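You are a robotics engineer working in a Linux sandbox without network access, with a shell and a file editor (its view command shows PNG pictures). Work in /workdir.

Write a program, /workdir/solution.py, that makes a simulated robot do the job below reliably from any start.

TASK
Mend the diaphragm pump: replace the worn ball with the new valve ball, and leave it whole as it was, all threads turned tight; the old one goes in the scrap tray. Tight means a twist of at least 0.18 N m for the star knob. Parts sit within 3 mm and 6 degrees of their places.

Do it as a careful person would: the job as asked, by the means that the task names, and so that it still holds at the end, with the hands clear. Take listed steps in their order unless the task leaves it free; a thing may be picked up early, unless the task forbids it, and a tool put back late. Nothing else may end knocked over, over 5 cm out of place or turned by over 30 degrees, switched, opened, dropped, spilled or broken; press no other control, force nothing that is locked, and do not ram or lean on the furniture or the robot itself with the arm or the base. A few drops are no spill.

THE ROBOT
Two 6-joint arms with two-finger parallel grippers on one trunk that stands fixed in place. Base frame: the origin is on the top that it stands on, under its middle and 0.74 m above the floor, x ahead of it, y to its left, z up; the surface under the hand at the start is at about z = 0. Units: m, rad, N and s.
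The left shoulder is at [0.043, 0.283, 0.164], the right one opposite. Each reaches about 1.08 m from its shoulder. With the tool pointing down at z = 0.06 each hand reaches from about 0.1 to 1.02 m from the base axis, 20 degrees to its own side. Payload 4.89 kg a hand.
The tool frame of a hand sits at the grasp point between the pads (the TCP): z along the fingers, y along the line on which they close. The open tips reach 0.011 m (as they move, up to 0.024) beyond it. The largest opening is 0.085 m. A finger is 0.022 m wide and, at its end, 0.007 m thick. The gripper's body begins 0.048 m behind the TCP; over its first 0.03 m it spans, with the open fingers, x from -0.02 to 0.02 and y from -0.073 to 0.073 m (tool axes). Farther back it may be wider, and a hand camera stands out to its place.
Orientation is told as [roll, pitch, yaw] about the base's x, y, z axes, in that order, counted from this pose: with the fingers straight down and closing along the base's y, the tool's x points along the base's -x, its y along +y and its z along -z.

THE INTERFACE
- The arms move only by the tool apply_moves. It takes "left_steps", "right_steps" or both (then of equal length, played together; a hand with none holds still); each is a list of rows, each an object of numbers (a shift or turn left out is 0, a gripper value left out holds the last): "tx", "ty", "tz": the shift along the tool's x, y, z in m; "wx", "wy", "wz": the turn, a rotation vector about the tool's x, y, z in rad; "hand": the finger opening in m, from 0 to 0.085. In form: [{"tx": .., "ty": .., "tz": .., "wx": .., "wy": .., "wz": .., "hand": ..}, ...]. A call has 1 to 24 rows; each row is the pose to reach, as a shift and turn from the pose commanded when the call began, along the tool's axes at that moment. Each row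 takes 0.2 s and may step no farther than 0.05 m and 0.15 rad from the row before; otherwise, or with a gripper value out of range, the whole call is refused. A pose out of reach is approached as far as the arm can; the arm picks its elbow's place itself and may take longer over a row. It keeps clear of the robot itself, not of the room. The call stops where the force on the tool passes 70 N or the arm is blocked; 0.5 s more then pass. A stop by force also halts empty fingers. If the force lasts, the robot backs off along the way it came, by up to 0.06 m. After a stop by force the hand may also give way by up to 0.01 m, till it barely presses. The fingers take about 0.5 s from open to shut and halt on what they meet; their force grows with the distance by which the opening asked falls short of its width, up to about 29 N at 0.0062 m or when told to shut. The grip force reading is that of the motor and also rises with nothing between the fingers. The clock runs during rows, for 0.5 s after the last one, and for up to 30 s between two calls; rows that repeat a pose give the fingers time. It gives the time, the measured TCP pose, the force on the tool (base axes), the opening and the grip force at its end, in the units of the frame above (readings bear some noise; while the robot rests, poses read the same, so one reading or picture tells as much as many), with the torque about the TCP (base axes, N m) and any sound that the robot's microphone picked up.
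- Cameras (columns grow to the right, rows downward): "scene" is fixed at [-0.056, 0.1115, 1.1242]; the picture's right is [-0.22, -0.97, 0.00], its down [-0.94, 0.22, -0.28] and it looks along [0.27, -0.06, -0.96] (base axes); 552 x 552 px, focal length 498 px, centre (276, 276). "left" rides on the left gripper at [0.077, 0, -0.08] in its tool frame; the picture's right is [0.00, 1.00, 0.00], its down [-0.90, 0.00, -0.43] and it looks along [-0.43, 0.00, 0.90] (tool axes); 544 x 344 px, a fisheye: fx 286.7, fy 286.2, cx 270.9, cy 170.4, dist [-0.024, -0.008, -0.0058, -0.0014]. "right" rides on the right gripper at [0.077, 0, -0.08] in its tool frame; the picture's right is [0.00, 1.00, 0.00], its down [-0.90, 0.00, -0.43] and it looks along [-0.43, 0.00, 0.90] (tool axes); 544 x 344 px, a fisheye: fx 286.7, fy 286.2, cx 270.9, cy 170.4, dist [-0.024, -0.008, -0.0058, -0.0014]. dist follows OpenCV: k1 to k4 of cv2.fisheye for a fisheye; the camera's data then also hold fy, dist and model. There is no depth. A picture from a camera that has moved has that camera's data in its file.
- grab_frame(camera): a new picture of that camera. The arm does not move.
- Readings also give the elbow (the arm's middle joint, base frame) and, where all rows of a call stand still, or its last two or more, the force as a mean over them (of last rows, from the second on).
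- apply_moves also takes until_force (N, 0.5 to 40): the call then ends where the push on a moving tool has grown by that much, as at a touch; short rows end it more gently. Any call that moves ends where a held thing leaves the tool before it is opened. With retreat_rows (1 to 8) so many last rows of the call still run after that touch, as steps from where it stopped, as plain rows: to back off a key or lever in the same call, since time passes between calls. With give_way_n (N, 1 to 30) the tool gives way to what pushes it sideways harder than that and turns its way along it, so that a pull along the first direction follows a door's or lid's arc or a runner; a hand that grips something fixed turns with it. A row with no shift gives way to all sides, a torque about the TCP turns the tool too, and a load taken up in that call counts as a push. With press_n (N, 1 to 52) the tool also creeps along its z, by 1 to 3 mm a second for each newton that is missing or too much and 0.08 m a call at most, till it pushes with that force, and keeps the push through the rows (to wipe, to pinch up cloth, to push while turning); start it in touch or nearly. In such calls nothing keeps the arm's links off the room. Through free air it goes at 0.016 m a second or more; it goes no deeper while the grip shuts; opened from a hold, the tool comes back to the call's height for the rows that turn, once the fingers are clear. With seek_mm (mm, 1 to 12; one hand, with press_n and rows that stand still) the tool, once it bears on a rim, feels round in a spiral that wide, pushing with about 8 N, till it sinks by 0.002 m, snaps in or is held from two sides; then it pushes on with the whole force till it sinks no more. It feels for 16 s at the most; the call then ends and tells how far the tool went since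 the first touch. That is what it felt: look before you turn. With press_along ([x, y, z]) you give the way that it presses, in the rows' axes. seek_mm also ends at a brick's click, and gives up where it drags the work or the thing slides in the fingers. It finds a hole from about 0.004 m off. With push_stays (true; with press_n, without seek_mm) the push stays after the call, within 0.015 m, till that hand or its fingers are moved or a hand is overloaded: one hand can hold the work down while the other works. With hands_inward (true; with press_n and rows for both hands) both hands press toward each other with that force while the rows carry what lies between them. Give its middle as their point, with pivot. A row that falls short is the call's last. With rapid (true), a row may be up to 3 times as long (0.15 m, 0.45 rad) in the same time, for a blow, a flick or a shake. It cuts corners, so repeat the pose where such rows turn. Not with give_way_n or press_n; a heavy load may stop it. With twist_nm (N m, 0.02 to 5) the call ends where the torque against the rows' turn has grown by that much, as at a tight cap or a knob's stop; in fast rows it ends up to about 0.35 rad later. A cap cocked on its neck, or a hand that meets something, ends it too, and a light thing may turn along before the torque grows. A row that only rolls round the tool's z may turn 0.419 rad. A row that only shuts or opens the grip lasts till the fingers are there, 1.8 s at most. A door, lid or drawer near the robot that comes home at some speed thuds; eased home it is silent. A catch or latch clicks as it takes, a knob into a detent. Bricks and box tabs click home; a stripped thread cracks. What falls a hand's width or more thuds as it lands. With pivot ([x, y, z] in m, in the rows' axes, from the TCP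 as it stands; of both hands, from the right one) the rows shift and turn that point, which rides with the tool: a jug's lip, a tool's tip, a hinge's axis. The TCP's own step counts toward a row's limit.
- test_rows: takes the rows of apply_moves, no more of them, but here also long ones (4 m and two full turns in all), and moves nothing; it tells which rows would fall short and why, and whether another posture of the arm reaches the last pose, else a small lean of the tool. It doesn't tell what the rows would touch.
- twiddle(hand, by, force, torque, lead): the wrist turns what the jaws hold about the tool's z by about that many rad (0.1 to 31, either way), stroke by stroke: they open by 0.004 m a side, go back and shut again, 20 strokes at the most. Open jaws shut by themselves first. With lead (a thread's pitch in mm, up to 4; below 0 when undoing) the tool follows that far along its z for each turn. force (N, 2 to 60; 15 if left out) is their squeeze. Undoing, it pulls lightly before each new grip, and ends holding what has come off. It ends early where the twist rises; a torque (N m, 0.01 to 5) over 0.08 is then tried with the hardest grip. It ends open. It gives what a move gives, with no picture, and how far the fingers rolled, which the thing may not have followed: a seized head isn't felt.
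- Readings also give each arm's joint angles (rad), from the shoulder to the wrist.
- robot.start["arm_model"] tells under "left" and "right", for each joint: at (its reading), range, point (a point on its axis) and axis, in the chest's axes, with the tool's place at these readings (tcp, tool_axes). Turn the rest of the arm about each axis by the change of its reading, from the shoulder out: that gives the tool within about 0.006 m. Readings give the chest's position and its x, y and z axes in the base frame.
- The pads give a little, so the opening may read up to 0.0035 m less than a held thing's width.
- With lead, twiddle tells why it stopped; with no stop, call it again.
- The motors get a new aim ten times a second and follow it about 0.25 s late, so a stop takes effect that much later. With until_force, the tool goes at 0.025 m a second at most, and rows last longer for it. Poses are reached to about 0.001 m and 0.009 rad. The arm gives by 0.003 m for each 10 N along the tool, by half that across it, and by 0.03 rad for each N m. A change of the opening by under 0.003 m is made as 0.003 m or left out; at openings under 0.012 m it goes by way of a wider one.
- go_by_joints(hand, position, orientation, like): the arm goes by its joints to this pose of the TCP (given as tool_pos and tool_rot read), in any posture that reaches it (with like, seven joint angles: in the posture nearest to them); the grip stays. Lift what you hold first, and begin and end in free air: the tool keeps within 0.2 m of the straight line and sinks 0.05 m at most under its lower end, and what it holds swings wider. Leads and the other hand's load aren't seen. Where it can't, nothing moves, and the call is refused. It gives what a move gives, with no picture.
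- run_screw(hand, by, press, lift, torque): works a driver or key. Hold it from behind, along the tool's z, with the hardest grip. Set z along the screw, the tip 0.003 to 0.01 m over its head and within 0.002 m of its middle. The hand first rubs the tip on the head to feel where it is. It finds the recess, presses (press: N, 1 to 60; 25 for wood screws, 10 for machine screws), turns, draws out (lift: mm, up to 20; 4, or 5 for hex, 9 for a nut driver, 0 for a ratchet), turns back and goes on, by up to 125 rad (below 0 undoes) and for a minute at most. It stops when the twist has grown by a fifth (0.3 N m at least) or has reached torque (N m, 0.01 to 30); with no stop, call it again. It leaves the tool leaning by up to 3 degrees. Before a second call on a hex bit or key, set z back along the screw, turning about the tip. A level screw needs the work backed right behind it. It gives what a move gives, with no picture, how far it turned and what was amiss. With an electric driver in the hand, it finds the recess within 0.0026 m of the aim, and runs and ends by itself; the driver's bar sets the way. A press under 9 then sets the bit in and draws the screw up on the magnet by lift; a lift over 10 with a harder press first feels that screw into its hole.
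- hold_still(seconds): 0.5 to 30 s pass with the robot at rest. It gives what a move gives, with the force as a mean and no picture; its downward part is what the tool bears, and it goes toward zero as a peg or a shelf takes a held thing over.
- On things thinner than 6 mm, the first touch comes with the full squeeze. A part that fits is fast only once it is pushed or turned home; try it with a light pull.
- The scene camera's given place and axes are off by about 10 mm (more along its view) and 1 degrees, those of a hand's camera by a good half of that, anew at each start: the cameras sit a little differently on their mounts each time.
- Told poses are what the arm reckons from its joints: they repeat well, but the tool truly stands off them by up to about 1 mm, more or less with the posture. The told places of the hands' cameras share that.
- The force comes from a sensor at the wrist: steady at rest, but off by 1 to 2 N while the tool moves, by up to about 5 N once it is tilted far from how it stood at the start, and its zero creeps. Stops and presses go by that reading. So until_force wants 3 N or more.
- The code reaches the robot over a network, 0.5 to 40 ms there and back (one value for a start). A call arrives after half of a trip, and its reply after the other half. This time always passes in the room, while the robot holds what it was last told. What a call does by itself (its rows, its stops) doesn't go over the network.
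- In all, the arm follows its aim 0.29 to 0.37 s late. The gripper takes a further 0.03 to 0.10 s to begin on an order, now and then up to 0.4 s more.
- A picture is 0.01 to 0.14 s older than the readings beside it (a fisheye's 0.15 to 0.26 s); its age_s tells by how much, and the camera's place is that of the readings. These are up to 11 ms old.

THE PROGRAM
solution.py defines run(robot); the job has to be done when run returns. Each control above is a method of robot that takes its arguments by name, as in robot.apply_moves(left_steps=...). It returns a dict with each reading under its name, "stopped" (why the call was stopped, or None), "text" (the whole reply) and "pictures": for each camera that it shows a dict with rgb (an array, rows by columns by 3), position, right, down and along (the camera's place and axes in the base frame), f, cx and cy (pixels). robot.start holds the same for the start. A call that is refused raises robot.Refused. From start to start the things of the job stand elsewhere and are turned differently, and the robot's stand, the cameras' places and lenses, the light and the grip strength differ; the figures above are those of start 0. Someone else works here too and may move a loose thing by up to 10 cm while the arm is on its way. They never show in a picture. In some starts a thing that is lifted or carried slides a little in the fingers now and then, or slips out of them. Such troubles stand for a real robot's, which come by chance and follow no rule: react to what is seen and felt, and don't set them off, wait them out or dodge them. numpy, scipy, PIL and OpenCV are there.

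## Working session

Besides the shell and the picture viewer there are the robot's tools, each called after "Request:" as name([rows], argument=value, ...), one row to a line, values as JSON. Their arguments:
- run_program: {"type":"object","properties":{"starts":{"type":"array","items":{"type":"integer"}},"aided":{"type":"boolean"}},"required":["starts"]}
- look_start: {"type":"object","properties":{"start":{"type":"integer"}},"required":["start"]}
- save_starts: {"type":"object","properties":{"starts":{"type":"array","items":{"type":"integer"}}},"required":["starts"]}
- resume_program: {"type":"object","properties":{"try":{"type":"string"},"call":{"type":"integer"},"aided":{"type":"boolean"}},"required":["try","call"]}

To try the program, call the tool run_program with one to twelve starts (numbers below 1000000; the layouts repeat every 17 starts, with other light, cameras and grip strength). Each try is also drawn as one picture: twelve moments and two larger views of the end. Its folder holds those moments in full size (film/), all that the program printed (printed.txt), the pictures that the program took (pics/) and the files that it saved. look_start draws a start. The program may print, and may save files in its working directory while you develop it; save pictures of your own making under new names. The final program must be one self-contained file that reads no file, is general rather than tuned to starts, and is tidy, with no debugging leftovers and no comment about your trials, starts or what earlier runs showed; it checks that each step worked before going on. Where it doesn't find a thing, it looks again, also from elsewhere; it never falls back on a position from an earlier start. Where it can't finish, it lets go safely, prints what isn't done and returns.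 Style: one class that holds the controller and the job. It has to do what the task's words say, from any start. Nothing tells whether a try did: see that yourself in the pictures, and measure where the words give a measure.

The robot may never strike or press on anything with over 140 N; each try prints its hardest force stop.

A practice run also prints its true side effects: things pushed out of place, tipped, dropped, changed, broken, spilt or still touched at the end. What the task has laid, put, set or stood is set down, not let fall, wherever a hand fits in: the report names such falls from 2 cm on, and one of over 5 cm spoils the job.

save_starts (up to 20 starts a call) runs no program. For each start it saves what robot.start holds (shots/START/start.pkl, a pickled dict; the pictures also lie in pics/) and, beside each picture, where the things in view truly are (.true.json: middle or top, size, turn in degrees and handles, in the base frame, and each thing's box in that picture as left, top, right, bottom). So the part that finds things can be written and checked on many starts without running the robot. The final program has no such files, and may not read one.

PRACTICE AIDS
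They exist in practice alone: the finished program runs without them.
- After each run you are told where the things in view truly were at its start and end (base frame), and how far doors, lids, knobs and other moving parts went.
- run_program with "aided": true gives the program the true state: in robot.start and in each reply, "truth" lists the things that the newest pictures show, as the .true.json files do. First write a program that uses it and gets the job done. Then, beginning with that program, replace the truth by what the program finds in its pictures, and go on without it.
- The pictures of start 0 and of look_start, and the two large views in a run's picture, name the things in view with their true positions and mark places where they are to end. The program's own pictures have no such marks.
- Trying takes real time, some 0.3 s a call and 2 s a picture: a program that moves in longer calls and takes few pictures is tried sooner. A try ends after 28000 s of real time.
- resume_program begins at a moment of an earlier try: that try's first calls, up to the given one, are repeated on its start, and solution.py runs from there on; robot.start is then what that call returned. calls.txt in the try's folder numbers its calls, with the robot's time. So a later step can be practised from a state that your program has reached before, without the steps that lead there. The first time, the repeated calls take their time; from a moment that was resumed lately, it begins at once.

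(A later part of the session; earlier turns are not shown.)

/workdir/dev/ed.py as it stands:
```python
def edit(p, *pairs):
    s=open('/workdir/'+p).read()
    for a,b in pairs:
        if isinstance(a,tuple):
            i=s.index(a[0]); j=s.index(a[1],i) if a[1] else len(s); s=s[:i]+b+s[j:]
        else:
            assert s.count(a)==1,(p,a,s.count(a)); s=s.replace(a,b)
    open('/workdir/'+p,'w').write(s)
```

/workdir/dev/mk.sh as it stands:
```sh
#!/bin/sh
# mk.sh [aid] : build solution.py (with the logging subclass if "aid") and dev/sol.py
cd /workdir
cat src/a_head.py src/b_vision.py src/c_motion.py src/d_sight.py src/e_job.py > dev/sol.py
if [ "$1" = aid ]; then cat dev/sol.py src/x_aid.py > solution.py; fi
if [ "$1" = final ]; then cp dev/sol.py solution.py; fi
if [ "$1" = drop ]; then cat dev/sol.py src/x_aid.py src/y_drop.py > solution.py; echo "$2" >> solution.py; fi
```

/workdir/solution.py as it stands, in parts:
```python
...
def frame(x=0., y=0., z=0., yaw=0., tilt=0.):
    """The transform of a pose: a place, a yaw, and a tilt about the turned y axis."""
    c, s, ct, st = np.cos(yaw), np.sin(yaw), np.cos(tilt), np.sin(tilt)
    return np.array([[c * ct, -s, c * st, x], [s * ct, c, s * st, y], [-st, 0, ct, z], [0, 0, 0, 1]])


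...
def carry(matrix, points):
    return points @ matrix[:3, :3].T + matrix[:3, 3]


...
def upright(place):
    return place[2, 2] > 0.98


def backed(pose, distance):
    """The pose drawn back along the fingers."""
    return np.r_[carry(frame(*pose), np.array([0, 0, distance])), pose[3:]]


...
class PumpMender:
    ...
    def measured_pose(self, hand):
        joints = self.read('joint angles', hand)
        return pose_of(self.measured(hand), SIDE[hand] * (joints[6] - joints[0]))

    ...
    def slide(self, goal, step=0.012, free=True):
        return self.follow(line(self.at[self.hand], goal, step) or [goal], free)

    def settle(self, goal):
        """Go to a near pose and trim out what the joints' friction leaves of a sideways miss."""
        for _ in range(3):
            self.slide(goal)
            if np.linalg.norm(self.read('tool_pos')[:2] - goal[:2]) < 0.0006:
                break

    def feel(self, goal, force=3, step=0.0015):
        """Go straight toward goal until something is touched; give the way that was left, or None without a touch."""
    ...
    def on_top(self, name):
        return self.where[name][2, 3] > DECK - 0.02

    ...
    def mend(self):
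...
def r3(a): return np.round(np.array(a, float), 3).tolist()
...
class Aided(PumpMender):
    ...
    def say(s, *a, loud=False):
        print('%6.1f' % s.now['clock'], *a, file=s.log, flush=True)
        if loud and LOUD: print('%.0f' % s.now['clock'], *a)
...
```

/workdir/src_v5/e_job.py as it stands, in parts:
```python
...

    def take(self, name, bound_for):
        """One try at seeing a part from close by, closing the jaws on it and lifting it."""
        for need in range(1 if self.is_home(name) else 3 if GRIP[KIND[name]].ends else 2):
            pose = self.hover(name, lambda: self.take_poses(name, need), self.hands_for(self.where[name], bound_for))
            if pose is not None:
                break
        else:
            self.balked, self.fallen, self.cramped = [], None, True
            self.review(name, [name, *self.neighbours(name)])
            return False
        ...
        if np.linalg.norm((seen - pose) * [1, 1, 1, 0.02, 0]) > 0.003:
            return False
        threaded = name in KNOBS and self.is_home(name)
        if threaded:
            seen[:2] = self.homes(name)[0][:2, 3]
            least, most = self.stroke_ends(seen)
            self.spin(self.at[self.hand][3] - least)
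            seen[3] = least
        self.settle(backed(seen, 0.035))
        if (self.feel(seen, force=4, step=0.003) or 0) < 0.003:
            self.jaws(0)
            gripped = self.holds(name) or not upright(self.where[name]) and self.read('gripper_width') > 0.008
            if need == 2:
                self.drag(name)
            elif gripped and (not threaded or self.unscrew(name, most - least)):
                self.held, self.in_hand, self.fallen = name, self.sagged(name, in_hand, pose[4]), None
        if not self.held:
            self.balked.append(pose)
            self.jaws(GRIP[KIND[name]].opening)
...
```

```bash
cd /workdir; awk '$1>=478 && $1<=545' runs/033_start210/log.txt | cut -c1-260
```

```text
 478.6     hold_still 0 {'seconds': 0.5} left [0.165, 0.0511, 0.2499, -1.29, -0.002] w 0.0565 F [-0.2, 0.2, 0.4] T [-0.03, -0.03, 0.0]  
 478.6 LOOK 27 close_pump/review/look_round new ball
 483.1     apply_moves 18 {} left [0.165, 0.0509, 0.2496, -3.3882, 0.004] w 0.0565 F [-0.3, 0.0, 0.9] T [0.0, -0.04, 0.0]  
 484.1     hold_still 0 {'seconds': 0.5} left [0.1649, 0.0509, 0.2496, -3.3862, 0.004] w 0.0565 F [0.0, 0.1, 0.7] T [-0.01, 0.0, 0.0]  
 484.1 LOOK 28 close_pump/review/look_round new ball
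 484.1 LOCATE new ball 3 1.00 [0.166, 0.001, 0.133]
 484.1 FOUND new ball [0.166, 0.001, 0.133] err [0.7, 0.6, 0.0] yaw -0.0 tilt 0/34 []
 484.1 LOCATE sound ball 3 1.00 [0.166, 0.101, 0.133]
 484.1 FOUND sound ball [0.166, 0.101, 0.133] err [0.8, 0.6, 0.0] yaw -0.0 tilt 0/0 []
 484.1 STEP fill_seats ()
 489.5     apply_moves 20 {} left [0.3146, 0.0545, 0.1162, -1.569, 0.002] w 0.0565 F [0.4, -0.2, 1.1] T [0.02, 0.05, 0.0]  
 489.5 HOVER manifold left held None [0.315, 0.054, 0.056, -1.566, 0.0]
 490.5     hold_still 0 {'seconds': 0.5} left [0.3147, 0.0545, 0.1163, -1.569, 0.002] w 0.0565 F [0.1, -0.3, 0.9] T [0.04, 0.03, 0.01]  
 490.5 LOOK 29 take/look_again/look_again manifold
 490.5 AGAIN manifold [0.315, 0.053, 0.0] err [1.1, -0.2, 0.0] yaw 0.3 tilt 0/0 [(0.61, 1.0)]
 491.8     apply_moves 3 {} left [0.3154, 0.0525, 0.0908, -1.569, 0.002] w 0.0565 F [0.2, 0.5, 1.6] T [-0.08, 0.03, 0.01]  
 494.9     apply_moves 12 {'until_force': 4} left [0.3151, 0.0523, 0.0563, -1.569, 0.002] w 0.0565 F [-0.6, 0.0, 1.2] T [-0.01, -0.08, 0.0]  
 495.8     apply_moves 1 {} left [0.3157, 0.0523, 0.059, -1.569, -0.0] w 0.0148 F [0.1, 0.5, 1.3] T [-0.11, -0.04, 0.0] stopped in row 1 (left hand): the force on the tool passed its limit at 70 N (the readings are from after the stop); the commanded 
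 495.8 STOP stopped in row 1 (left hand): the force on the tool passed its limit at 70 N (the readings are from after the  [0.316, 0.052, 0.059, -1.569, -0.0]
 496.8     apply_moves 1 {} left [0.3155, 0.0524, 0.0588, -1.569, -0.0] w 0.0565 F [-0.2, 0.7, 0.2] T [-0.11, -0.03, -0.01]  
 498.6     apply_moves 6 {} left [0.315, 0.0524, 0.1196, -1.569, -0.0] w 0.0565 F [0.0, 0.2, 0.7] T [-0.04, -0.01, 0.0]  
 498.6 TAKE manifold False BALKED
 503.5     apply_moves 20 {} left [0.1656, 0.0512, 0.2506, -3.3872, -0.002] w 0.0565 F [-0.4, 0.0, 0.9] T [-0.01, -0.06, 0.0]  
 504.6     hold_still 0 {'seconds': 0.5} left [0.1658, 0.0511, 0.2506, -3.3852, -0.002] w 0.0565 F [0.1, 0.3, 1.0] T [-0.04, 0.01, 0.01]  
 504.6 LOOK 30 close_pump/review/look_round manifold
 509.0     apply_moves 18 {} left [0.1657, 0.0499, 0.2503, -1.293, -0.0] w 0.0565 F [0.1, 0.4, 0.9] T [-0.07, 0.01, 0.0]  
 510.0     hold_still 0 {'seconds': 0.5} left [0.1658, 0.0499, 0.2503, -1.295, -0.0] w 0.0565 F [0.3, 0.5, 1.0] T [-0.07, 0.05, 0.0]  
 510.0 LOOK 31 close_pump/review/look_round manifold
 514.5     apply_moves 18 {} left [0.1666, 0.051, 0.2497, 0.799, -0.0] w 0.0565 F [-0.1, 0.1, 1.0] T [-0.01, -0.01, 0.0]  
 515.5     hold_still 0 {'seconds': 0.5} left [0.1666, 0.051, 0.2498, 0.798, -0.0] w 0.0565 F [-0.1, 0.2, 0.9] T [-0.02, -0.01, 0.0]  
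 515.5 LOOK 32 close_pump/review/look_round manifold
 515.5 LOCATE new ball 3 1.00 [0.166, 0.001, 0.133]
 515.5 FOUND new ball [0.166, 0.001, 0.133] err [0.7, 0.6, 0.0] yaw -0.0 tilt 0/34 []
 515.5 LOCATE sound ball 3 1.00 [0.166, 0.101, 0.133]
 515.5 FOUND sound ball [0.166, 0.101, 0.133] err [0.8, 0.6, 0.0] yaw -0.0 tilt 0/0 []
 515.5 STEP fill_seats ()
 519.0     apply_moves 11 {} left [0.3147, 0.053, 0.1164, 1.576, 0.002] w 0.0565 F [-0.1, 0.5, 1.3] T [-0.07, -0.02, 0.01]  
 519.0 HOVER manifold left held None [0.315, 0.053, 0.056, 1.576, 0.0]
 520.0     hold_still 0 {'seconds': 0.5} left [0.3145, 0.053, 0.1166, 1.574, 0.002] w 0.0565 F [0.0, 0.3, 1.6] T [-0.05, 0.0, 0.0]  
 520.0 LOOK 33 take/look_again/look_again manifold
 520.0 SEARCH manifold [0.315, 0.053, 0.0] [(-0.65, 1.0)]
 522.5     apply_moves 8 {} left [0.315, 0.0526, 0.2503, 1.129, 0.004] w 0.0565 F [-0.6, 0.5, 0.5] T [-0.07, -0.08, 0.0]  
 523.5     hold_still 0 {'seconds': 0.5} left [0.315, 0.0526, 0.2502, 1.131, 0.004] w 0.0565 F [-0.6, 0.5, 0.4] T [-0.07, -0.09, 0.0]  
 523.5 LOOK 34 search/search/look_round manifold
 527.9     apply_moves 18 {} left [0.3149, 0.0525, 0.2497, -0.963, -0.002] w 0.0565 F [-0.3, 0.4, 0.6] T [-0.08, -0.03, -0.01]  
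 529.0     hold_still 0 {'seconds': 0.5} left [0.3149, 0.0525, 0.2496, -0.962, -0.002] w 0.0565 F [-0.3, 0.7, 0.8] T [-0.11, -0.04, 0.01]  
 529.0 LOOK 35 search/search/look_round manifold
 533.4     apply_moves 18 {} left [0.3149, 0.0522, 0.2498, -3.06, -0.002] w 0.0565 F [-0.3, 0.3, 1.3] T [-0.04, -0.04, 0.0]  
 534.4     hold_still 0 {'seconds': 0.5} left [0.3149, 0.0523, 0.2498, -3.058, -0.002] w 0.0565 F [-0.1, 0.4, 1.1] T [-0.07, -0.01, 0.02]  
 534.4 LOOK 36 search/search/look_round manifold
 534.4 LOCATE manifold 3 0.49 [0.291, -0.008, 0.0]
 534.4 FOUND after 3 manifold [0.291, -0.008, 0.0] err [0.1, 0.3, 0.0] yaw 0.3 tilt 0/0 [(0.91, 1.0), (0.49, 0.1)]
 534.4 TAKE manifold False 
 534.4 CPU 9.3 ['look_round', '<genexpr>', 'travel', 'venture', 'follow', 'send']
```

```bash
cd /workdir; cp -r src src_v6; cat > /tmp/e.py <<'EOF'
from ed import edit
edit('src/e_job.py',
('''    def take(self, name, bound_for):
''', '''    def lower_round(self, pose, deeper):
        """Feel the open jaws down round a part, if asked as deep as their tips will come as they close.

        Tell whether they met nothing on the way.
        """
        self.settle(backed(pose, 0.035))
        if deeper:
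            return self.feel(backed(pose, -0.006), force=4, step=0.003) is None and self.slide(pose)
        return (self.feel(pose, force=4, step=0.003) or 0) < 0.003

    def take(self, name, bound_for):
'''),
('''        self.settle(backed(seen, 0.035))
        if (self.feel(seen, force=4, step=0.003) or 0) < 0.003:
''', '''        if self.lower_round(seen, deeper=name == 'manifold' and upright(self.where[name]) and not need):
'''))
EOF
cd dev; PYTHONPATH=.:$PYTHONPATH python3 /tmp/e.py; cd ..; diff -r src_v6 src; dev/mk.sh aid; python3 -m py_compile solution.py && echo ok
```

```text
diff -r src_v6/e_job.py src/e_job.py
118a119,128
>     def lower_round(self, pose, deeper):
>         """Feel the open jaws down round a part, if asked as deep as their tips will come as they close.
> 
>         Tell whether they met nothing on the way.
>         """
>         self.settle(backed(pose, 0.035))
>         if deeper:
>             return self.feel(backed(pose, -0.006), force=4, step=0.003) is None and self.slide(pose)
>         return (self.feel(pose, force=4, step=0.003) or 0) < 0.003
> 
143,144c153
<         self.settle(backed(seen, 0.035))
<         if (self.feel(seen, force=4, step=0.003) or 0) < 0.003:
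---
>         if self.lower_round(seen, deeper=name == 'manifold' and upright(self.where[name]) and not need):
ok
```

Request:
run_program(starts=[210,207,209], aided=true)

```text
start 210: the program ran to its end; ended at 781 s after 578 calls; force stops 0; side effects: none; picture: runs/034_start210/film.png
truly, at the start (base frame, m): valve ball middle [0.047, -0.181, 0.013], turned 46.0 degrees; outlet manifold middle [0.165, 0.05, 0.149], turned -90.0 degrees; star knob middle [0.165, 0.147, 0.167], turned -90.0 degrees; star knob middle [0.165, -0.049, 0.167], turned -90.0 degrees; scrap tray top [0.26, -0.21, 0.004], turned -90.0 degrees; leaflet middle [0.522, 0.187, 0.133], turned -90.0 degrees
truly, at the end (base frame, m): outlet manifold middle [0.165, 0.05, 0.149], turned -90.0 degrees; star knob middle [0.165, 0.147, 0.167], turned -78.0 degrees; star knob middle [0.166, -0.048, 0.167], turned -2.0 degrees; worn ball middle [0.26, -0.212, 0.017], turned -91.0 degrees; scrap tray top [0.26, -0.21, 0.004], turned -90.0 degrees; leaflet middle [0.522, 0.187, 0.133], turned -90.0 degrees
The pump is mended.
END 781 cpu 43

start 207: the program ran to its end; ended at 823 s after 585 calls; force stops 0; side effects: none; picture: runs/034_start207/film.png
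truly, at the start (base frame, m): valve ball middle [0.277, -0.048, 0.013], turned 137.0 degrees; outlet manifold middle [0.135, -0.05, 0.149], turned 90.0 degrees; star knob middle [0.135, -0.147, 0.167], turned 90.0 degrees; star knob middle [0.135, 0.049, 0.167], turned 90.0 degrees; scrap tray top [0.04, 0.21, 0.004], turned 90.0 degrees
truly, at the end (base frame, m): outlet manifold middle [0.134, -0.05, 0.149], turned 90.0 degrees; star knob middle [0.136, -0.148, 0.167], turned 1.0 degrees; star knob middle [0.136, 0.048, 0.167], turned 1.0 degrees; worn ball middle [0.041, 0.211, 0.017], turned 28.0 degrees; scrap tray top [0.04, 0.21, 0.004], turned 90.0 degrees
The pump is mended.
END 823 cpu 43

start 209: the program ran to its end; ended at 852 s after 621 calls; force stops 0; side effects: none; picture: runs/034_start209/film.png
truly, at the start (base frame, m): valve ball middle [0.04, 0.095, 0.013], turned -82.0 degrees; outlet manifold middle [0.165, 0.05, 0.149], turned -90.0 degrees; star knob middle [0.165, 0.147, 0.167], turned -90.0 degrees; star knob middle [0.165, -0.049, 0.167], turned -90.0 degrees; scrap tray top [0.26, -0.21, 0.004], turned -90.0 degrees; leaflet middle [0.523, 0.042, 0.133], turned -79.0 degrees
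truly, at the end (base frame, m): outlet manifold middle [0.165, 0.05, 0.149], turned -90.0 degrees; star knob middle [0.165, 0.149, 0.167], turned 109.0 degrees; star knob middle [0.165, -0.047, 0.167], turned 84.0 degrees; worn ball middle [0.263, -0.208, 0.017], turned -90.0 degrees; scrap tray top [0.26, -0.21, 0.004], turned -90.0 degrees
511 STOP stopped in row 6 (left hand): the held thing left the tool; the commanded pose is now the measured one [0.316, 0.055, 0.111, 1.567, -0.0]
the manifold slipped out
511 SEARCH manifold [0.316, 0.055, 0.0] []
The pump is mended.
END 852 cpu 53
```

```bash
cd /workdir; grep -h -A0 twiddle runs/034_start*/log.txt | cut -c1-330; grep -h -c -i crack runs/034_start*/log.txt
dev/mk.sh aid; cat >> solution.py <<'EOF'


OFFS = [(0.06, 0.024), (0.05, 0.03), (0.03, 0.012), (0.098, 0.03), (0.05, 0.012), (0.0, 0.03), (0.075, 0.0)]
class Off(Aided):
    def lower_round(s, pose, deeper):
        if deeper and not s.on_top('manifold') and OFFS:
            x, y = OFFS.pop(0)
            pose = np.r_[carry(frame(*pose), np.array([x, y, 0])), pose[3:]]
            ok = super().lower_round(pose, deeper); s.say('OFF', x, y, ok, r3(s.measured_pose(s.hand)), loud=True); s.clear = True
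            return ok
        return super().lower_round(pose, deeper)
    def take(s, name, bound_for):
        ok = super().take(name, bound_for); s.balked = []; return ok
def run(robot):
    m = Off(robot)
    try: m.mend()
    except Exception: print(traceback.format_exc()[-900:])
EOF
```

```text
 664.7     twiddle 0 {'hand': 'left', 'by': 31.0, 'force': 20, 'lead': 1.5, 'torque': 0.3} left [0.1342, 0.0478, 0.185, 0.9, 0.006] w 0.0507 F [-0.3, -0.3, -0.3] T [0.06, -0.07, -0.02] the twist at the wrist rose to the torque asked for 
--
 783.7     twiddle 0 {'hand': 'right', 'by': 31.0, 'force': 20, 'lead': 1.5, 'torque': 0.3} right [0.135, -0.1476, 0.185, 2.643, -0.0] w 0.0507 F [0.0, 1.8, 0.3] T [-0.25, 0.0, 0.0] the twist at the wrist rose to the torque asked for 
--
 706.1     twiddle 0 {'hand': 'left', 'by': 31.0, 'force': 20, 'lead': 1.5, 'torque': 0.3} left [0.1653, 0.1488, 0.1854, 0.33, 0.002] w 0.0485 F [0.8, 0.6, 0.8] T [-0.09, 0.13, 0.02] the twist at the wrist rose to the torque asked for 
--
 824.3     twiddle 0 {'hand': 'right', 'by': 31.0, 'force': 20, 'lead': 1.5, 'torque': 0.3} right [0.1647, -0.0472, 0.1849, 0.981, -0.004] w 0.0503 F [-0.2, 0.2, -0.3] T [-0.02, -0.05, 0.01] the twist at the wrist rose to the torque asked for 
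--
 637.0     twiddle 0 {'hand': 'left', 'by': 31.0, 'force': 20, 'lead': 1.5, 'torque': 0.3} left [0.1648, 0.147, 0.1857, 0.217, 0.003] w 0.0504 F [0.4, 0.4, 1.1] T [-0.08, 0.06, -0.01] the twist at the wrist rose to the torque asked for 
--
 752.3     twiddle 0 {'hand': 'right', 'by': 31.0, 'force': 20, 'lead': 1.5, 'torque': 0.3} right [0.1651, -0.0472, 0.1851, -0.456, -0.002] w 0.0504 F [0.1, 0.2, 0.0] T [-0.08, 0.02, 0.0] the twist at the wrist rose to the torque asked for 
0
0
0
```

Request:
run_program(starts=[206,212], aided=true)

```text
start 206: the program ran to its end; ended at 1022 s after 729 calls; force stops 0; side effects: none; picture: runs/035_start206/film.png
truly, at the start (base frame, m): valve ball middle [0.071, -0.13, 0.013], turned -61.0 degrees; outlet manifold middle [0.165, 0.05, 0.149], turned -90.0 degrees; star knob middle [0.165, 0.147, 0.167], turned -90.0 degrees; star knob middle [0.165, -0.049, 0.167], turned -90.0 degrees; scrap tray top [0.26, -0.21, 0.004], turned -90.0 degrees; leaflet middle [0.517, 0.139, 0.133], turned -83.0 degrees; scrap tray middle [0.26, -0.21, 0.014], turned -90.0 degrees; valve seats carton middle [0.63, -0.48, 0.025], turned -93.0 degrees
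truly, at the end (base frame, m): outlet manifold middle [0.165, 0.05, 0.149], turned -90.0 degrees; star knob middle [0.165, 0.149, 0.167], turned 103.0 degrees; star knob middle [0.164, -0.048, 0.167], turned -180.0 degrees; worn ball middle [0.265, -0.213, 0.017], turned -90.0 degrees; scrap tray top [0.26, -0.21, 0.004], turned -90.0 degrees; leaflet middle [0.517, 0.139, 0.133], turned -83.0 degrees
512 OFF 0.06 0.024 False [0.34, -0.006, 0.055, -1.564, -0.002]
515 TAKE manifold False BALKED
542 OFF 0.05 0.03 False [0.284, 0.105, 0.055, 1.573, -0.0]
545 TAKE manifold False BALKED
572 OFF 0.03 0.012 False [0.327, 0.024, 0.052, -1.566, -0.0]
575 TAKE manifold False BALKED
603 OFF 0.098 0.03 False [0.285, 0.153, 0.054, 1.578, 0.002]
606 TAKE manifold False BALKED
632 OFF 0.05 0.012 False [0.328, 0.005, 0.053, -1.567, -0.002]
635 TAKE manifold False BALKED
660 OFF 0.0 0.03 False [0.285, 0.054, 0.074, 1.576, 0.002]
663 TAKE manifold False BALKED
691 OFF 0.075 0.0 True [0.316, -0.021, 0.056, -1.567, -0.002]
696 TAKE manifold False BALKED
The pump is mended.

start 212: the program ran to its end; ended at 1026 s after 735 calls; force stops 1, the hardest at 70 N; side effects: none; picture: runs/035_start212/film.png
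truly, at the start (base frame, m): valve ball middle [0.253, 0.045, 0.013], turned 154.0 degrees; outlet manifold middle [0.135, -0.05, 0.149], turned 90.0 degrees; star knob middle [0.135, -0.147, 0.167], turned 90.0 degrees; star knob middle [0.135, 0.049, 0.167], turned 90.0 degrees; scrap tray top [0.04, 0.21, 0.004], turned 90.0 degrees
truly, at the end (base frame, m): outlet manifold middle [0.135, -0.05, 0.149], turned 90.0 degrees; star knob middle [0.134, -0.148, 0.167], turned 178.0 degrees; star knob middle [0.136, 0.048, 0.167], turned -3.0 degrees; worn ball middle [0.041, 0.212, 0.017], turned 30.0 degrees; scrap tray top [0.04, 0.21, 0.004], turned 90.0 degrees
504 OFF 0.06 0.024 False [0.23, -0.083, 0.058, 1.56, -0.0]
506 TAKE manifold False BALKED
535 OFF 0.05 0.03 False [0.282, -0.195, 0.055, -1.58, -0.002]
538 TAKE manifold False BALKED
565 OFF 0.03 0.012 True [0.241, -0.114, 0.056, 1.56, -0.002]
566 STOP stopped in row 1 (right hand): the force on the tool passed its limit at 70 N (the readings are from after the [0.241, -0.114, 0.059, 1.566, -0.004]
570 TAKE manifold False BALKED
597 OFF 0.098 0.03 False [0.282, -0.242, 0.054, -1.566, 0.004]
600 TAKE manifold False BALKED
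629 OFF 0.05 0.012 False [0.24, -0.094, 0.052, 1.585, -0.002]
631 TAKE manifold False BALKED
656 OFF 0.0 0.03 False [0.281, -0.143, 0.073, -1.553, -0.0]
659 TAKE manifold False BALKED
688 OFF 0.075 0.0 True [0.25, -0.069, 0.056, 1.585, -0.0]
693 TAKE manifold False BALKED
The pump is mended.
```

```bash
cd /workdir; cat > /tmp/e.py <<'EOF'
from ed import edit
edit('src/e_job.py',
('''        """Feel the open jaws down round a part, if asked as deep as their tips will come as they close.

        Tell whether they met nothing on the way.
        """
''', '''        """Feel the open jaws down round a part; tell whether they met nothing on the way.

        The tips come forward as they close; with deeper, the hand first feels that this room is free too.
        """
'''))
EOF
cd dev; PYTHONPATH=.:$PYTHONPATH python3 /tmp/e.py; cd ..; dev/mk.sh final; python3 -m py_compile solution.py && echo ok; awk 'length>120' solution.py | wc -l; diff dev/final_032.py solution.py; cp -r src src_v7; md5sum solution.py
```

```text
ok
0
1189a1190,1199
>     def lower_round(self, pose, deeper):
>         """Feel the open jaws down round a part; tell whether they met nothing on the way.
> 
>         The tips come forward as they close; with deeper, the hand first feels that this room is free too.
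>         """
>         self.settle(backed(pose, 0.035))
>         if deeper:
>             return self.feel(backed(pose, -0.006), force=4, step=0.003) is None and self.slide(pose)
>         return (self.feel(pose, force=4, step=0.003) or 0) < 0.003
> 
1214,1215c1224
<         self.settle(backed(seen, 0.035))
<         if (self.feel(seen, force=4, step=0.003) or 0) < 0.003:
---
>         if self.lower_round(seen, deeper=name == 'manifold' and upright(self.where[name]) and not need):
6a44d25ef3a38dda289c55a30fecdfc9  solution.py
```

Request:
run_program(starts=[216,217,218,219,220,221,222,223,224,225,226,227], aided=false)

```text
start 216: the program ran to its end; ended at 806 s after 600 calls; force stops 0; side effects: none; picture: runs/036_start216/film.png
truly, at the start (base frame, m): valve ball middle [0.251, 0.079, 0.013], turned 27.0 degrees; outlet manifold middle [0.165, 0.05, 0.149], turned -90.0 degrees; star knob middle [0.165, 0.147, 0.167], turned -90.0 degrees; star knob middle [0.165, -0.049, 0.167], turned -90.0 degrees; scrap tray top [0.26, -0.21, 0.004], turned -90.0 degrees; leaflet middle [0.424, 0.146, 0.133], turned -78.0 degrees
truly, at the end (base frame, m): outlet manifold middle [0.166, 0.05, 0.149], turned -90.0 degrees; star knob middle [0.166, 0.148, 0.167], turned 4.0 degrees; star knob middle [0.164, -0.048, 0.167], turned 177.0 degrees; worn ball middle [0.26, -0.212, 0.017], turned -91.0 degrees; scrap tray top [0.26, -0.21, 0.004], turned -90.0 degrees; leaflet middle [0.424, 0.146, 0.133], turned -78.0 degrees
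The pump is mended.

start 217: the program ran to its end; ended at 840 s after 597 calls; force stops 0; side effects: none; picture: runs/036_start217/film.png
truly, at the start (base frame, m): valve ball middle [0.068, -0.143, 0.013], turned -35.0 degrees; outlet manifold middle [0.165, 0.05, 0.149], turned -90.0 degrees; star knob middle [0.165, 0.147, 0.167], turned -90.0 degrees; star knob middle [0.165, -0.049, 0.167], turned -90.0 degrees; scrap tray top [0.26, -0.21, 0.004], turned -90.0 degrees; leaflet middle [0.461, 0.079, 0.133], turned -89.0 degrees
truly, at the end (base frame, m): outlet manifold middle [0.165, 0.05, 0.149], turned -90.0 degrees; star knob middle [0.165, 0.149, 0.167], turned 85.0 degrees; star knob middle [0.164, -0.048, 0.167], turned 160.0 degrees; worn ball middle [0.261, -0.207, 0.017], turned -90.0 degrees; scrap tray top [0.26, -0.21, 0.004], turned -90.0 degrees
The pump is mended.

start 218: the program ran to its end; ended at 834 s after 595 calls; force stops 0; side effects: none; picture: runs/036_start218/film.png
truly, at the start (base frame, m): valve ball middle [0.287, -0.052, 0.013], turned -60.0 degrees; outlet manifold middle [0.135, -0.05, 0.149], turned 90.0 degrees; star knob middle [0.135, -0.147, 0.167], turned 90.0 degrees; star knob middle [0.135, 0.049, 0.167], turned 90.0 degrees; scrap tray top [0.04, 0.21, 0.004], turned 90.0 degrees
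truly, at the end (base frame, m): outlet manifold middle [0.135, -0.05, 0.149], turned 90.0 degrees; star knob middle [0.136, -0.148, 0.167], turned -4.0 degrees; star knob middle [0.136, 0.048, 0.167], turned -1.0 degrees; worn ball middle [0.041, 0.212, 0.017], turned 30.0 degrees; scrap tray top [0.04, 0.21, 0.004], turned 90.0 degrees
The pump is mended.

start 219: the program ran to its end; ended at 831 s after 588 calls; force stops 0; side effects: none; picture: runs/036_start219/film.png
truly, at the start (base frame, m): valve ball middle [0.257, -0.148, 0.013], turned -97.0 degrees; outlet manifold middle [0.135, -0.05, 0.149], turned 90.0 degrees; star knob middle [0.135, -0.147, 0.167], turned 90.0 degrees; star knob middle [0.135, 0.049, 0.167], turned 90.0 degrees; scrap tray top [0.04, 0.21, 0.004], turned 90.0 degrees
truly, at the end (base frame, m): outlet manifold middle [0.135, -0.05, 0.149], turned 90.0 degrees; star knob middle [0.134, -0.148, 0.167], turned -179.0 degrees; star knob middle [0.136, 0.048, 0.167], turned -13.0 degrees; worn ball middle [0.041, 0.207, 0.017], turned 45.0 degrees; scrap tray top [0.04, 0.21, 0.004], turned 90.0 degrees
The pump is mended.

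start 220: the program ran to its end; ended at 823 s after 586 calls; force stops 0; side effects: none; picture: runs/036_start220/film.png
truly, at the start (base frame, m): valve ball middle [0.279, 0.015, 0.013], turned -169.0 degrees; outlet manifold middle [0.165, 0.05, 0.149], turned -90.0 degrees; star knob middle [0.165, 0.147, 0.167], turned -90.0 degrees; star knob middle [0.165, -0.049, 0.167], turned -90.0 degrees; scrap tray top [0.26, -0.21, 0.004], turned -90.0 degrees; leaflet middle [0.454, -0.016, 0.133], turned -99.0 degrees
truly, at the end (base frame, m): outlet manifold middle [0.165, 0.05, 0.149], turned -90.0 degrees; star knob middle [0.165, 0.149, 0.167], turned 103.0 degrees; star knob middle [0.164, -0.048, 0.167], turned 174.0 degrees; worn ball middle [0.259, -0.212, 0.017], turned -91.0 degrees; scrap tray top [0.26, -0.21, 0.004], turned -90.0 degrees
The pump is mended.

start 221: the program ran to its end; ended at 956 s after 709 calls; force stops 0; side effects: none; picture: runs/036_start221/film.png
truly, at the start (base frame, m): valve ball middle [0.023, -0.101, 0.013], turned 16.0 degrees; outlet manifold middle [0.165, 0.05, 0.149], turned -90.0 degrees; star knob middle [0.165, 0.147, 0.167], turned -90.0 degrees; star knob middle [0.165, -0.049, 0.167], turned -90.0 degrees; scrap tray top [0.26, -0.21, 0.004], turned -90.0 degrees; leaflet middle [0.478, -0.053, 0.133], turned -97.0 degrees
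truly, at the end (base frame, m): outlet manifold middle [0.165, 0.05, 0.149], turned -90.0 degrees; star knob middle [0.166, 0.148, 0.167], turned -27.0 degrees; star knob middle [0.164, -0.048, 0.167], turned -147.0 degrees; worn ball middle [0.262, -0.211, 0.017], turned -90.0 degrees; scrap tray top [0.26, -0.217, 0.004], turned -90.0 degrees
the first knob slipped out
the manifold slipped out
the manifold slipped out
The pump is mended.

start 222: the program ran to its end; ended at 867 s after 615 calls; force stops 0; side effects: none; picture: runs/036_start222/film.png
truly, at the start (base frame, m): valve ball middle [0.255, 0.09, 0.013], turned -129.0 degrees; outlet manifold middle [0.165, 0.05, 0.149], turned -90.0 degrees; star knob middle [0.165, 0.147, 0.167], turned -90.0 degrees; star knob middle [0.165, -0.049, 0.167], turned -90.0 degrees; scrap tray top [0.26, -0.21, 0.004], turned -90.0 degrees; leaflet middle [0.402, 0.121, 0.133], turned -92.0 degrees; scrap tray middle [0.26, -0.21, 0.014], turned -90.0 degrees; diaphragms carton middle [0.63, 0.58, 0.025], turned -85.0 degrees
truly, at the end (base frame, m): outlet manifold middle [0.165, 0.05, 0.149], turned -90.0 degrees; star knob middle [0.165, 0.149, 0.167], turned 105.0 degrees; star knob middle [0.166, -0.048, 0.167], turned 24.0 degrees; worn ball middle [0.26, -0.211, 0.017], turned -90.0 degrees; scrap tray top [0.26, -0.21, 0.004], turned -90.0 degrees
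The pump is mended.

start 223: the program ran to its end; ended at 813 s after 576 calls; force stops 0; side effects: none; picture: runs/036_start223/film.png
truly, at the start (base frame, m): valve ball middle [0.071, -0.13, 0.013], turned -61.0 degrees; outlet manifold middle [0.165, 0.05, 0.149], turned -90.0 degrees; star knob middle [0.165, 0.147, 0.167], turned -90.0 degrees; star knob middle [0.165, -0.049, 0.167], turned -90.0 degrees; scrap tray top [0.26, -0.21, 0.004], turned -90.0 degrees; leaflet middle [0.517, 0.139, 0.133], turned -83.0 degrees; scrap tray middle [0.26, -0.21, 0.014], turned -90.0 degrees
truly, at the end (base frame, m): outlet manifold middle [0.165, 0.05, 0.149], turned -90.0 degrees; star knob middle [0.165, 0.147, 0.167], turned -77.0 degrees; star knob middle [0.164, -0.048, 0.167], turned 176.0 degrees; worn ball middle [0.261, -0.208, 0.017], turned -91.0 degrees; scrap tray top [0.26, -0.21, 0.004], turned -90.0 degrees; leaflet middle [0.517, 0.139, 0.133], turned -83.0 degrees
The pump is mended.

start 224: the program ran to its end; ended at 834 s after 601 calls; force stops 0; side effects: none; picture: runs/036_start224/film.png
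truly, at the start (base frame, m): valve ball middle [0.277, -0.048, 0.013], turned 137.0 degrees; outlet manifold middle [0.135, -0.05, 0.149], turned 90.0 degrees; star knob middle [0.135, -0.147, 0.167], turned 90.0 degrees; star knob middle [0.135, 0.049, 0.167], turned 90.0 degrees; scrap tray top [0.04, 0.21, 0.004], turned 90.0 degrees
truly, at the end (base frame, m): outlet manifold middle [0.135, -0.05, 0.149], turned 90.0 degrees; star knob middle [0.136, -0.148, 0.167], turned -34.0 degrees; star knob middle [0.136, 0.048, 0.167], turned -1.0 degrees; worn ball middle [0.041, 0.207, 0.017], turned 45.0 degrees; scrap tray top [0.04, 0.21, 0.004], turned 90.0 degrees
The pump is mended.

start 225: the program ran to its end; ended at 801 s after 589 calls; force stops 0; side effects: none; picture: runs/036_start225/film.png
truly, at the start (base frame, m): valve ball middle [0.051, -0.067, 0.013], turned -44.0 degrees; outlet manifold middle [0.165, 0.05, 0.149], turned -90.0 degrees; star knob middle [0.165, 0.147, 0.167], turned -90.0 degrees; star knob middle [0.165, -0.049, 0.167], turned -90.0 degrees; scrap tray top [0.227, -0.18, 0.004], turned 93.0 degrees; leaflet middle [0.487, -0.021, 0.133], turned -79.0 degrees
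truly, at the end (base frame, m): outlet manifold middle [0.165, 0.05, 0.149], turned -90.0 degrees; star knob middle [0.165, 0.149, 0.167], turned 111.0 degrees; star knob middle [0.165, -0.049, 0.167], turned -54.0 degrees; worn ball middle [0.227, -0.183, 0.017], turned -85.0 degrees; scrap tray top [0.227, -0.18, 0.004], turned 93.0 degrees
The pump is mended.

start 226: the program ran to its end; ended at 793 s after 582 calls; force stops 0; side effects: none; picture: runs/036_start226/film.png
truly, at the start (base frame, m): valve ball middle [0.04, 0.095, 0.013], turned -82.0 degrees; outlet manifold middle [0.165, 0.05, 0.149], turned -90.0 degrees; star knob middle [0.165, 0.147, 0.167], turned -90.0 degrees; star knob middle [0.165, -0.049, 0.167], turned -90.0 degrees; scrap tray top [0.26, -0.21, 0.004], turned -90.0 degrees; leaflet middle [0.523, 0.042, 0.133], turned -79.0 degrees
truly, at the end (base frame, m): outlet manifold middle [0.165, 0.05, 0.149], turned -90.0 degrees; star knob middle [0.165, 0.149, 0.167], turned 112.0 degrees; star knob middle [0.166, -0.048, 0.167], turned 0.0 degrees; worn ball middle [0.26, -0.213, 0.017], turned -91.0 degrees; scrap tray top [0.26, -0.21, 0.004], turned -90.0 degrees
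The pump is mended.

start 227: the program ran to its end; ended at 813 s after 599 calls; force stops 0; side effects: none; picture: runs/036_start227/film.png
truly, at the start (base frame, m): outlet manifold middle [0.165, 0.05, 0.149], turned -90.0 degrees; star knob middle [0.165, 0.147, 0.167], turned -90.0 degrees; star knob middle [0.165, -0.049, 0.167], turned -90.0 degrees; scrap tray top [0.26, -0.21, 0.004], turned -90.0 degrees; leaflet middle [0.522, 0.187, 0.133], turned -90.0 degrees
truly, at the end (base frame, m): outlet manifold middle [0.165, 0.05, 0.149], turned -90.0 degrees; star knob middle [0.165, 0.149, 0.167], turned 96.0 degrees; star knob middle [0.164, -0.048, 0.167], turned -180.0 degrees; worn ball middle [0.259, -0.213, 0.017], turned -90.0 degrees; scrap tray top [0.26, -0.21, 0.004], turned -90.0 degrees; leaflet middle [0.522, 0.187, 0.133], turned -90.0 degrees
The pump is mended.
```

Request:
run_program(starts=[228,229,230,231,232,233,234,235,236,237,238,239], aided=false)

```text
start 228: the program ran to its end; ended at 806 s after 591 calls; force stops 0; side effects: none; picture: runs/037_start228/film.png
truly, at the start (base frame, m): valve ball middle [0.254, -0.1, 0.013], turned 118.0 degrees; outlet manifold middle [0.165, 0.05, 0.149], turned -90.0 degrees; star knob middle [0.165, 0.147, 0.167], turned -90.0 degrees; star knob middle [0.165, -0.049, 0.167], turned -90.0 degrees; scrap tray top [0.26, -0.21, 0.004], turned -90.0 degrees; leaflet middle [0.522, -0.026, 0.133], turned -76.0 degrees
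truly, at the end (base frame, m): outlet manifold middle [0.165, 0.05, 0.149], turned -90.0 degrees; star knob middle [0.165, 0.147, 0.167], turned -84.0 degrees; star knob middle [0.166, -0.048, 0.167], turned -4.0 degrees; worn ball middle [0.26, -0.212, 0.017], turned -90.0 degrees; scrap tray top [0.26, -0.21, 0.004], turned -90.0 degrees
The pump is mended.

start 229: the program ran to its end; ended at 801 s after 585 calls; force stops 0; side effects: none; picture: runs/037_start229/film.png
truly, at the start (base frame, m): valve ball middle [0.253, 0.045, 0.013], turned 154.0 degrees; outlet manifold middle [0.135, -0.05, 0.149], turned 90.0 degrees; star knob middle [0.135, -0.147, 0.167], turned 90.0 degrees; star knob middle [0.135, 0.049, 0.167], turned 90.0 degrees; scrap tray top [0.04, 0.21, 0.004], turned 90.0 degrees
truly, at the end (base frame, m): outlet manifold middle [0.135, -0.05, 0.149], turned 90.0 degrees; star knob middle [0.134, -0.148, 0.167], turned 178.0 degrees; star knob middle [0.136, 0.048, 0.167], turned -3.0 degrees; worn ball middle [0.041, 0.213, 0.017], turned 30.0 degrees; scrap tray top [0.04, 0.21, 0.004], turned 90.0 degrees
The pump is mended.

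start 230: the program ran to its end; ended at 883 s after 646 calls; force stops 0; side effects: none; picture: runs/037_start230/film.png
truly, at the start (base frame, m): valve ball middle [0.337, 0.041, 0.013], turned -111.0 degrees; outlet manifold middle [0.165, 0.05, 0.149], turned -90.0 degrees; star knob middle [0.165, 0.147, 0.167], turned -90.0 degrees; star knob middle [0.165, -0.049, 0.167], turned -90.0 degrees; scrap tray top [0.26, -0.21, 0.004], turned -90.0 degrees; leaflet middle [0.49, 0.089, 0.133], turned -90.0 degrees
truly, at the end (base frame, m): outlet manifold middle [0.166, 0.05, 0.149], turned -90.0 degrees; star knob middle [0.165, 0.149, 0.167], turned 66.0 degrees; star knob middle [0.164, -0.048, 0.167], turned 162.0 degrees; worn ball middle [0.259, -0.212, 0.017], turned -90.0 degrees; scrap tray top [0.26, -0.21, 0.004], turned -90.0 degrees
The pump is mended.

start 231: the program ran to its end; ended at 795 s after 577 calls; force stops 0; side effects: none; picture: runs/037_start231/film.png
truly, at the start (base frame, m): valve ball middle [0.263, -0.064, 0.013], turned 123.0 degrees; outlet manifold middle [0.165, 0.05, 0.149], turned -90.0 degrees; star knob middle [0.165, 0.147, 0.167], turned -90.0 degrees; star knob middle [0.165, -0.049, 0.167], turned -90.0 degrees; scrap tray top [0.26, -0.21, 0.004], turned -90.0 degrees; leaflet middle [0.463, 0.108, 0.133], turned -107.0 degrees
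truly, at the end (base frame, m): outlet manifold middle [0.165, 0.05, 0.149], turned -90.0 degrees; star knob middle [0.165, 0.147, 0.167], turned -91.0 degrees; star knob middle [0.166, -0.048, 0.167], turned -6.0 degrees; worn ball middle [0.261, -0.212, 0.017], turned -90.0 degrees; scrap tray top [0.26, -0.21, 0.004], turned -90.0 degrees
The pump is mended.

start 232: the program ran to its end; ended at 796 s after 594 calls; force stops 0; side effects: none; picture: runs/037_start232/film.png
truly, at the start (base frame, m): valve ball middle [0.228, 0.175, 0.013], turned 155.0 degrees; outlet manifold middle [0.135, -0.05, 0.149], turned 90.0 degrees; star knob middle [0.135, -0.147, 0.167], turned 90.0 degrees; star knob middle [0.135, 0.049, 0.167], turned 90.0 degrees; scrap tray top [0.04, 0.21, 0.004], turned 90.0 degrees
truly, at the end (base frame, m): outlet manifold middle [0.135, -0.05, 0.149], turned 90.0 degrees; star knob middle [0.135, -0.149, 0.167], turned -108.0 degrees; star knob middle [0.136, 0.048, 0.167], turned 2.0 degrees; worn ball middle [0.039, 0.207, 0.017], turned 44.0 degrees; scrap tray top [0.04, 0.21, 0.004], turned 90.0 degrees
The pump is mended.

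start 233: the program ran to its end; ended at 810 s after 591 calls; force stops 0; side effects: none; picture: runs/037_start233/film.png
truly, at the start (base frame, m): valve ball middle [0.251, 0.079, 0.013], turned 27.0 degrees; outlet manifold middle [0.165, 0.05, 0.149], turned -90.0 degrees; star knob middle [0.165, 0.147, 0.167], turned -90.0 degrees; star knob middle [0.165, -0.049, 0.167], turned -90.0 degrees; scrap tray top [0.26, -0.21, 0.004], turned -90.0 degrees; leaflet middle [0.424, 0.146, 0.133], turned -78.0 degrees; diaphragms carton middle [0.63, 0.58, 0.025], turned -85.0 degrees; scrap tray middle [0.26, -0.21, 0.014], turned -90.0 degrees
truly, at the end (base frame, m): outlet manifold middle [0.165, 0.05, 0.149], turned -90.0 degrees; star knob middle [0.164, 0.148, 0.167], turned 153.0 degrees; star knob middle [0.164, -0.048, 0.167], turned -179.0 degrees; worn ball middle [0.258, -0.213, 0.017], turned -91.0 degrees; scrap tray top [0.26, -0.21, 0.004], turned -90.0 degrees; leaflet middle [0.424, 0.146, 0.133], turned -78.0 degrees
The pump is mended.

start 234: the program ran to its end; ended at 776 s after 582 calls; force stops 0; side effects: none; picture: runs/037_start234/film.png
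truly, at the start (base frame, m): valve ball middle [0.068, -0.143, 0.013], turned -35.0 degrees; outlet manifold middle [0.165, 0.05, 0.149], turned -90.0 degrees; star knob middle [0.165, 0.147, 0.167], turned -90.0 degrees; star knob middle [0.165, -0.049, 0.167], turned -90.0 degrees; scrap tray top [0.26, -0.21, 0.004], turned -90.0 degrees; leaflet middle [0.461, 0.079, 0.133], turned -89.0 degrees; valve seats carton middle [0.63, -0.48, 0.025], turned -93.0 degrees
truly, at the end (base frame, m): outlet manifold middle [0.166, 0.05, 0.149], turned -90.0 degrees; star knob middle [0.165, 0.149, 0.167], turned 113.0 degrees; star knob middle [0.164, -0.048, 0.167], turned -147.0 degrees; worn ball middle [0.259, -0.213, 0.017], turned -91.0 degrees; scrap tray top [0.26, -0.21, 0.004], turned -90.0 degrees
The pump is mended.

start 235: the program ran to its end; ended at 828 s after 600 calls; force stops 0; side effects: none; picture: runs/037_start235/film.png
truly, at the start (base frame, m): valve ball middle [0.288, -0.052, 0.013], turned -60.0 degrees; outlet manifold middle [0.135, -0.05, 0.149], turned 90.0 degrees; star knob middle [0.135, -0.147, 0.167], turned 90.0 degrees; star knob middle [0.135, 0.049, 0.167], turned 90.0 degrees; scrap tray top [0.04, 0.21, 0.004], turned 90.0 degrees
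truly, at the end (base frame, m): outlet manifold middle [0.135, -0.05, 0.149], turned 90.0 degrees; star knob middle [0.136, -0.148, 0.167], turned -32.0 degrees; star knob middle [0.135, 0.047, 0.167], turned -119.0 degrees; worn ball middle [0.038, 0.208, 0.017], turned 45.0 degrees; scrap tray top [0.04, 0.21, 0.004], turned 90.0 degrees
The pump is mended.

start 236: the program ran to its end; ended at 636 s after 377 calls; force stops 0; side effects: none; picture: runs/037_start236/film.png
truly, at the start (base frame, m): valve ball middle [0.257, -0.148, 0.013], turned -97.0 degrees; outlet manifold middle [0.135, -0.05, 0.149], turned 90.0 degrees; star knob middle [0.135, -0.147, 0.167], turned 90.0 degrees; star knob middle [0.135, 0.049, 0.167], turned 90.0 degrees; scrap tray top [0.04, 0.21, 0.004], turned 90.0 degrees
truly, at the end (base frame, m): valve ball middle [0.135, -0.1, 0.133], turned 90.0 degrees; valve ball middle [0.135, 0.0, 0.133], turned -90.0 degrees; outlet manifold middle [0.349, 0.03, 0.027], turned 95.0 degrees; star knob middle [-0.009, -0.145, 0.011], turned -112.0 degrees; star knob middle [0.072, 0.108, 0.011], turned 71.0 degrees; worn ball middle [0.041, 0.207, 0.017], turned 135.0 degrees; scrap tray top [0.04, 0.21, 0.004], turned 90.0 degrees
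the manifold slipped out
Gave up: too many tries. Not done: put the manifold back; screw the first knob tight; screw the second knob tight; look into the scrap tray; leave the worn ball in the scrap tray

start 237: the program ran to its end; ended at 780 s after 593 calls; force stops 0; side effects: none; picture: runs/037_start237/film.png
truly, at the start (base frame, m): valve ball middle [0.279, 0.015, 0.013], turned -169.0 degrees; outlet manifold middle [0.165, 0.05, 0.149], turned -90.0 degrees; star knob middle [0.165, 0.147, 0.167], turned -90.0 degrees; star knob middle [0.165, -0.049, 0.167], turned -90.0 degrees; scrap tray top [0.26, -0.21, 0.004], turned -90.0 degrees; leaflet middle [0.454, -0.016, 0.133], turned -99.0 degrees
truly, at the end (base frame, m): outlet manifold middle [0.166, 0.05, 0.149], turned -90.0 degrees; star knob middle [0.165, 0.149, 0.167], turned 76.0 degrees; star knob middle [0.164, -0.048, 0.167], turned -146.0 degrees; worn ball middle [0.26, -0.212, 0.017], turned -90.0 degrees; scrap tray top [0.26, -0.21, 0.004], turned -90.0 degrees
The pump is mended.

start 238: the program ran to its end; ended at 1162 s after 754 calls; force stops 0; side effects: none; picture: runs/037_start238/film.png
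truly, at the start (base frame, m): valve ball middle [0.023, -0.101, 0.013], turned 16.0 degrees; outlet manifold middle [0.165, 0.05, 0.149], turned -90.0 degrees; star knob middle [0.165, 0.147, 0.167], turned -90.0 degrees; star knob middle [0.165, -0.049, 0.167], turned -90.0 degrees; scrap tray top [0.26, -0.21, 0.004], turned -90.0 degrees; leaflet middle [0.478, -0.053, 0.133], turned -97.0 degrees; scrap tray middle [0.26, -0.21, 0.014], turned -90.0 degrees; valve seats carton middle [0.63, -0.48, 0.025], turned -93.0 degrees
truly, at the end (base frame, m): outlet manifold middle [0.165, 0.05, 0.149], turned -90.0 degrees; star knob middle [0.165, 0.149, 0.167], turned 114.0 degrees; star knob middle [0.164, -0.048, 0.167], turned -162.0 degrees; worn ball middle [0.262, -0.208, 0.017], turned -90.0 degrees; scrap tray top [0.26, -0.21, 0.004], turned -90.0 degrees
the first knob slipped out
The pump is mended.

start 239: the program ran to its end; ended at 1099 s after 817 calls; force stops 0; side effects: none; picture: runs/037_start239/film.png
truly, at the start (base frame, m): valve ball middle [0.255, 0.09, 0.013], turned -129.0 degrees; outlet manifold middle [0.165, 0.05, 0.149], turned -90.0 degrees; star knob middle [0.165, 0.147, 0.167], turned -90.0 degrees; star knob middle [0.165, -0.049, 0.167], turned -90.0 degrees; scrap tray top [0.26, -0.21, 0.004], turned -90.0 degrees; leaflet middle [0.402, 0.121, 0.133], turned -92.0 degrees
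truly, at the end (base frame, m): outlet manifold middle [0.165, 0.05, 0.149], turned -90.0 degrees; star knob middle [0.165, 0.149, 0.167], turned 106.0 degrees; star knob middle [0.164, -0.048, 0.167], turned 163.0 degrees; worn ball middle [0.258, -0.212, 0.017], turned -91.0 degrees; scrap tray top [0.253, -0.209, 0.004], turned -92.0 degrees
the manifold slipped out
The pump is mended.
```

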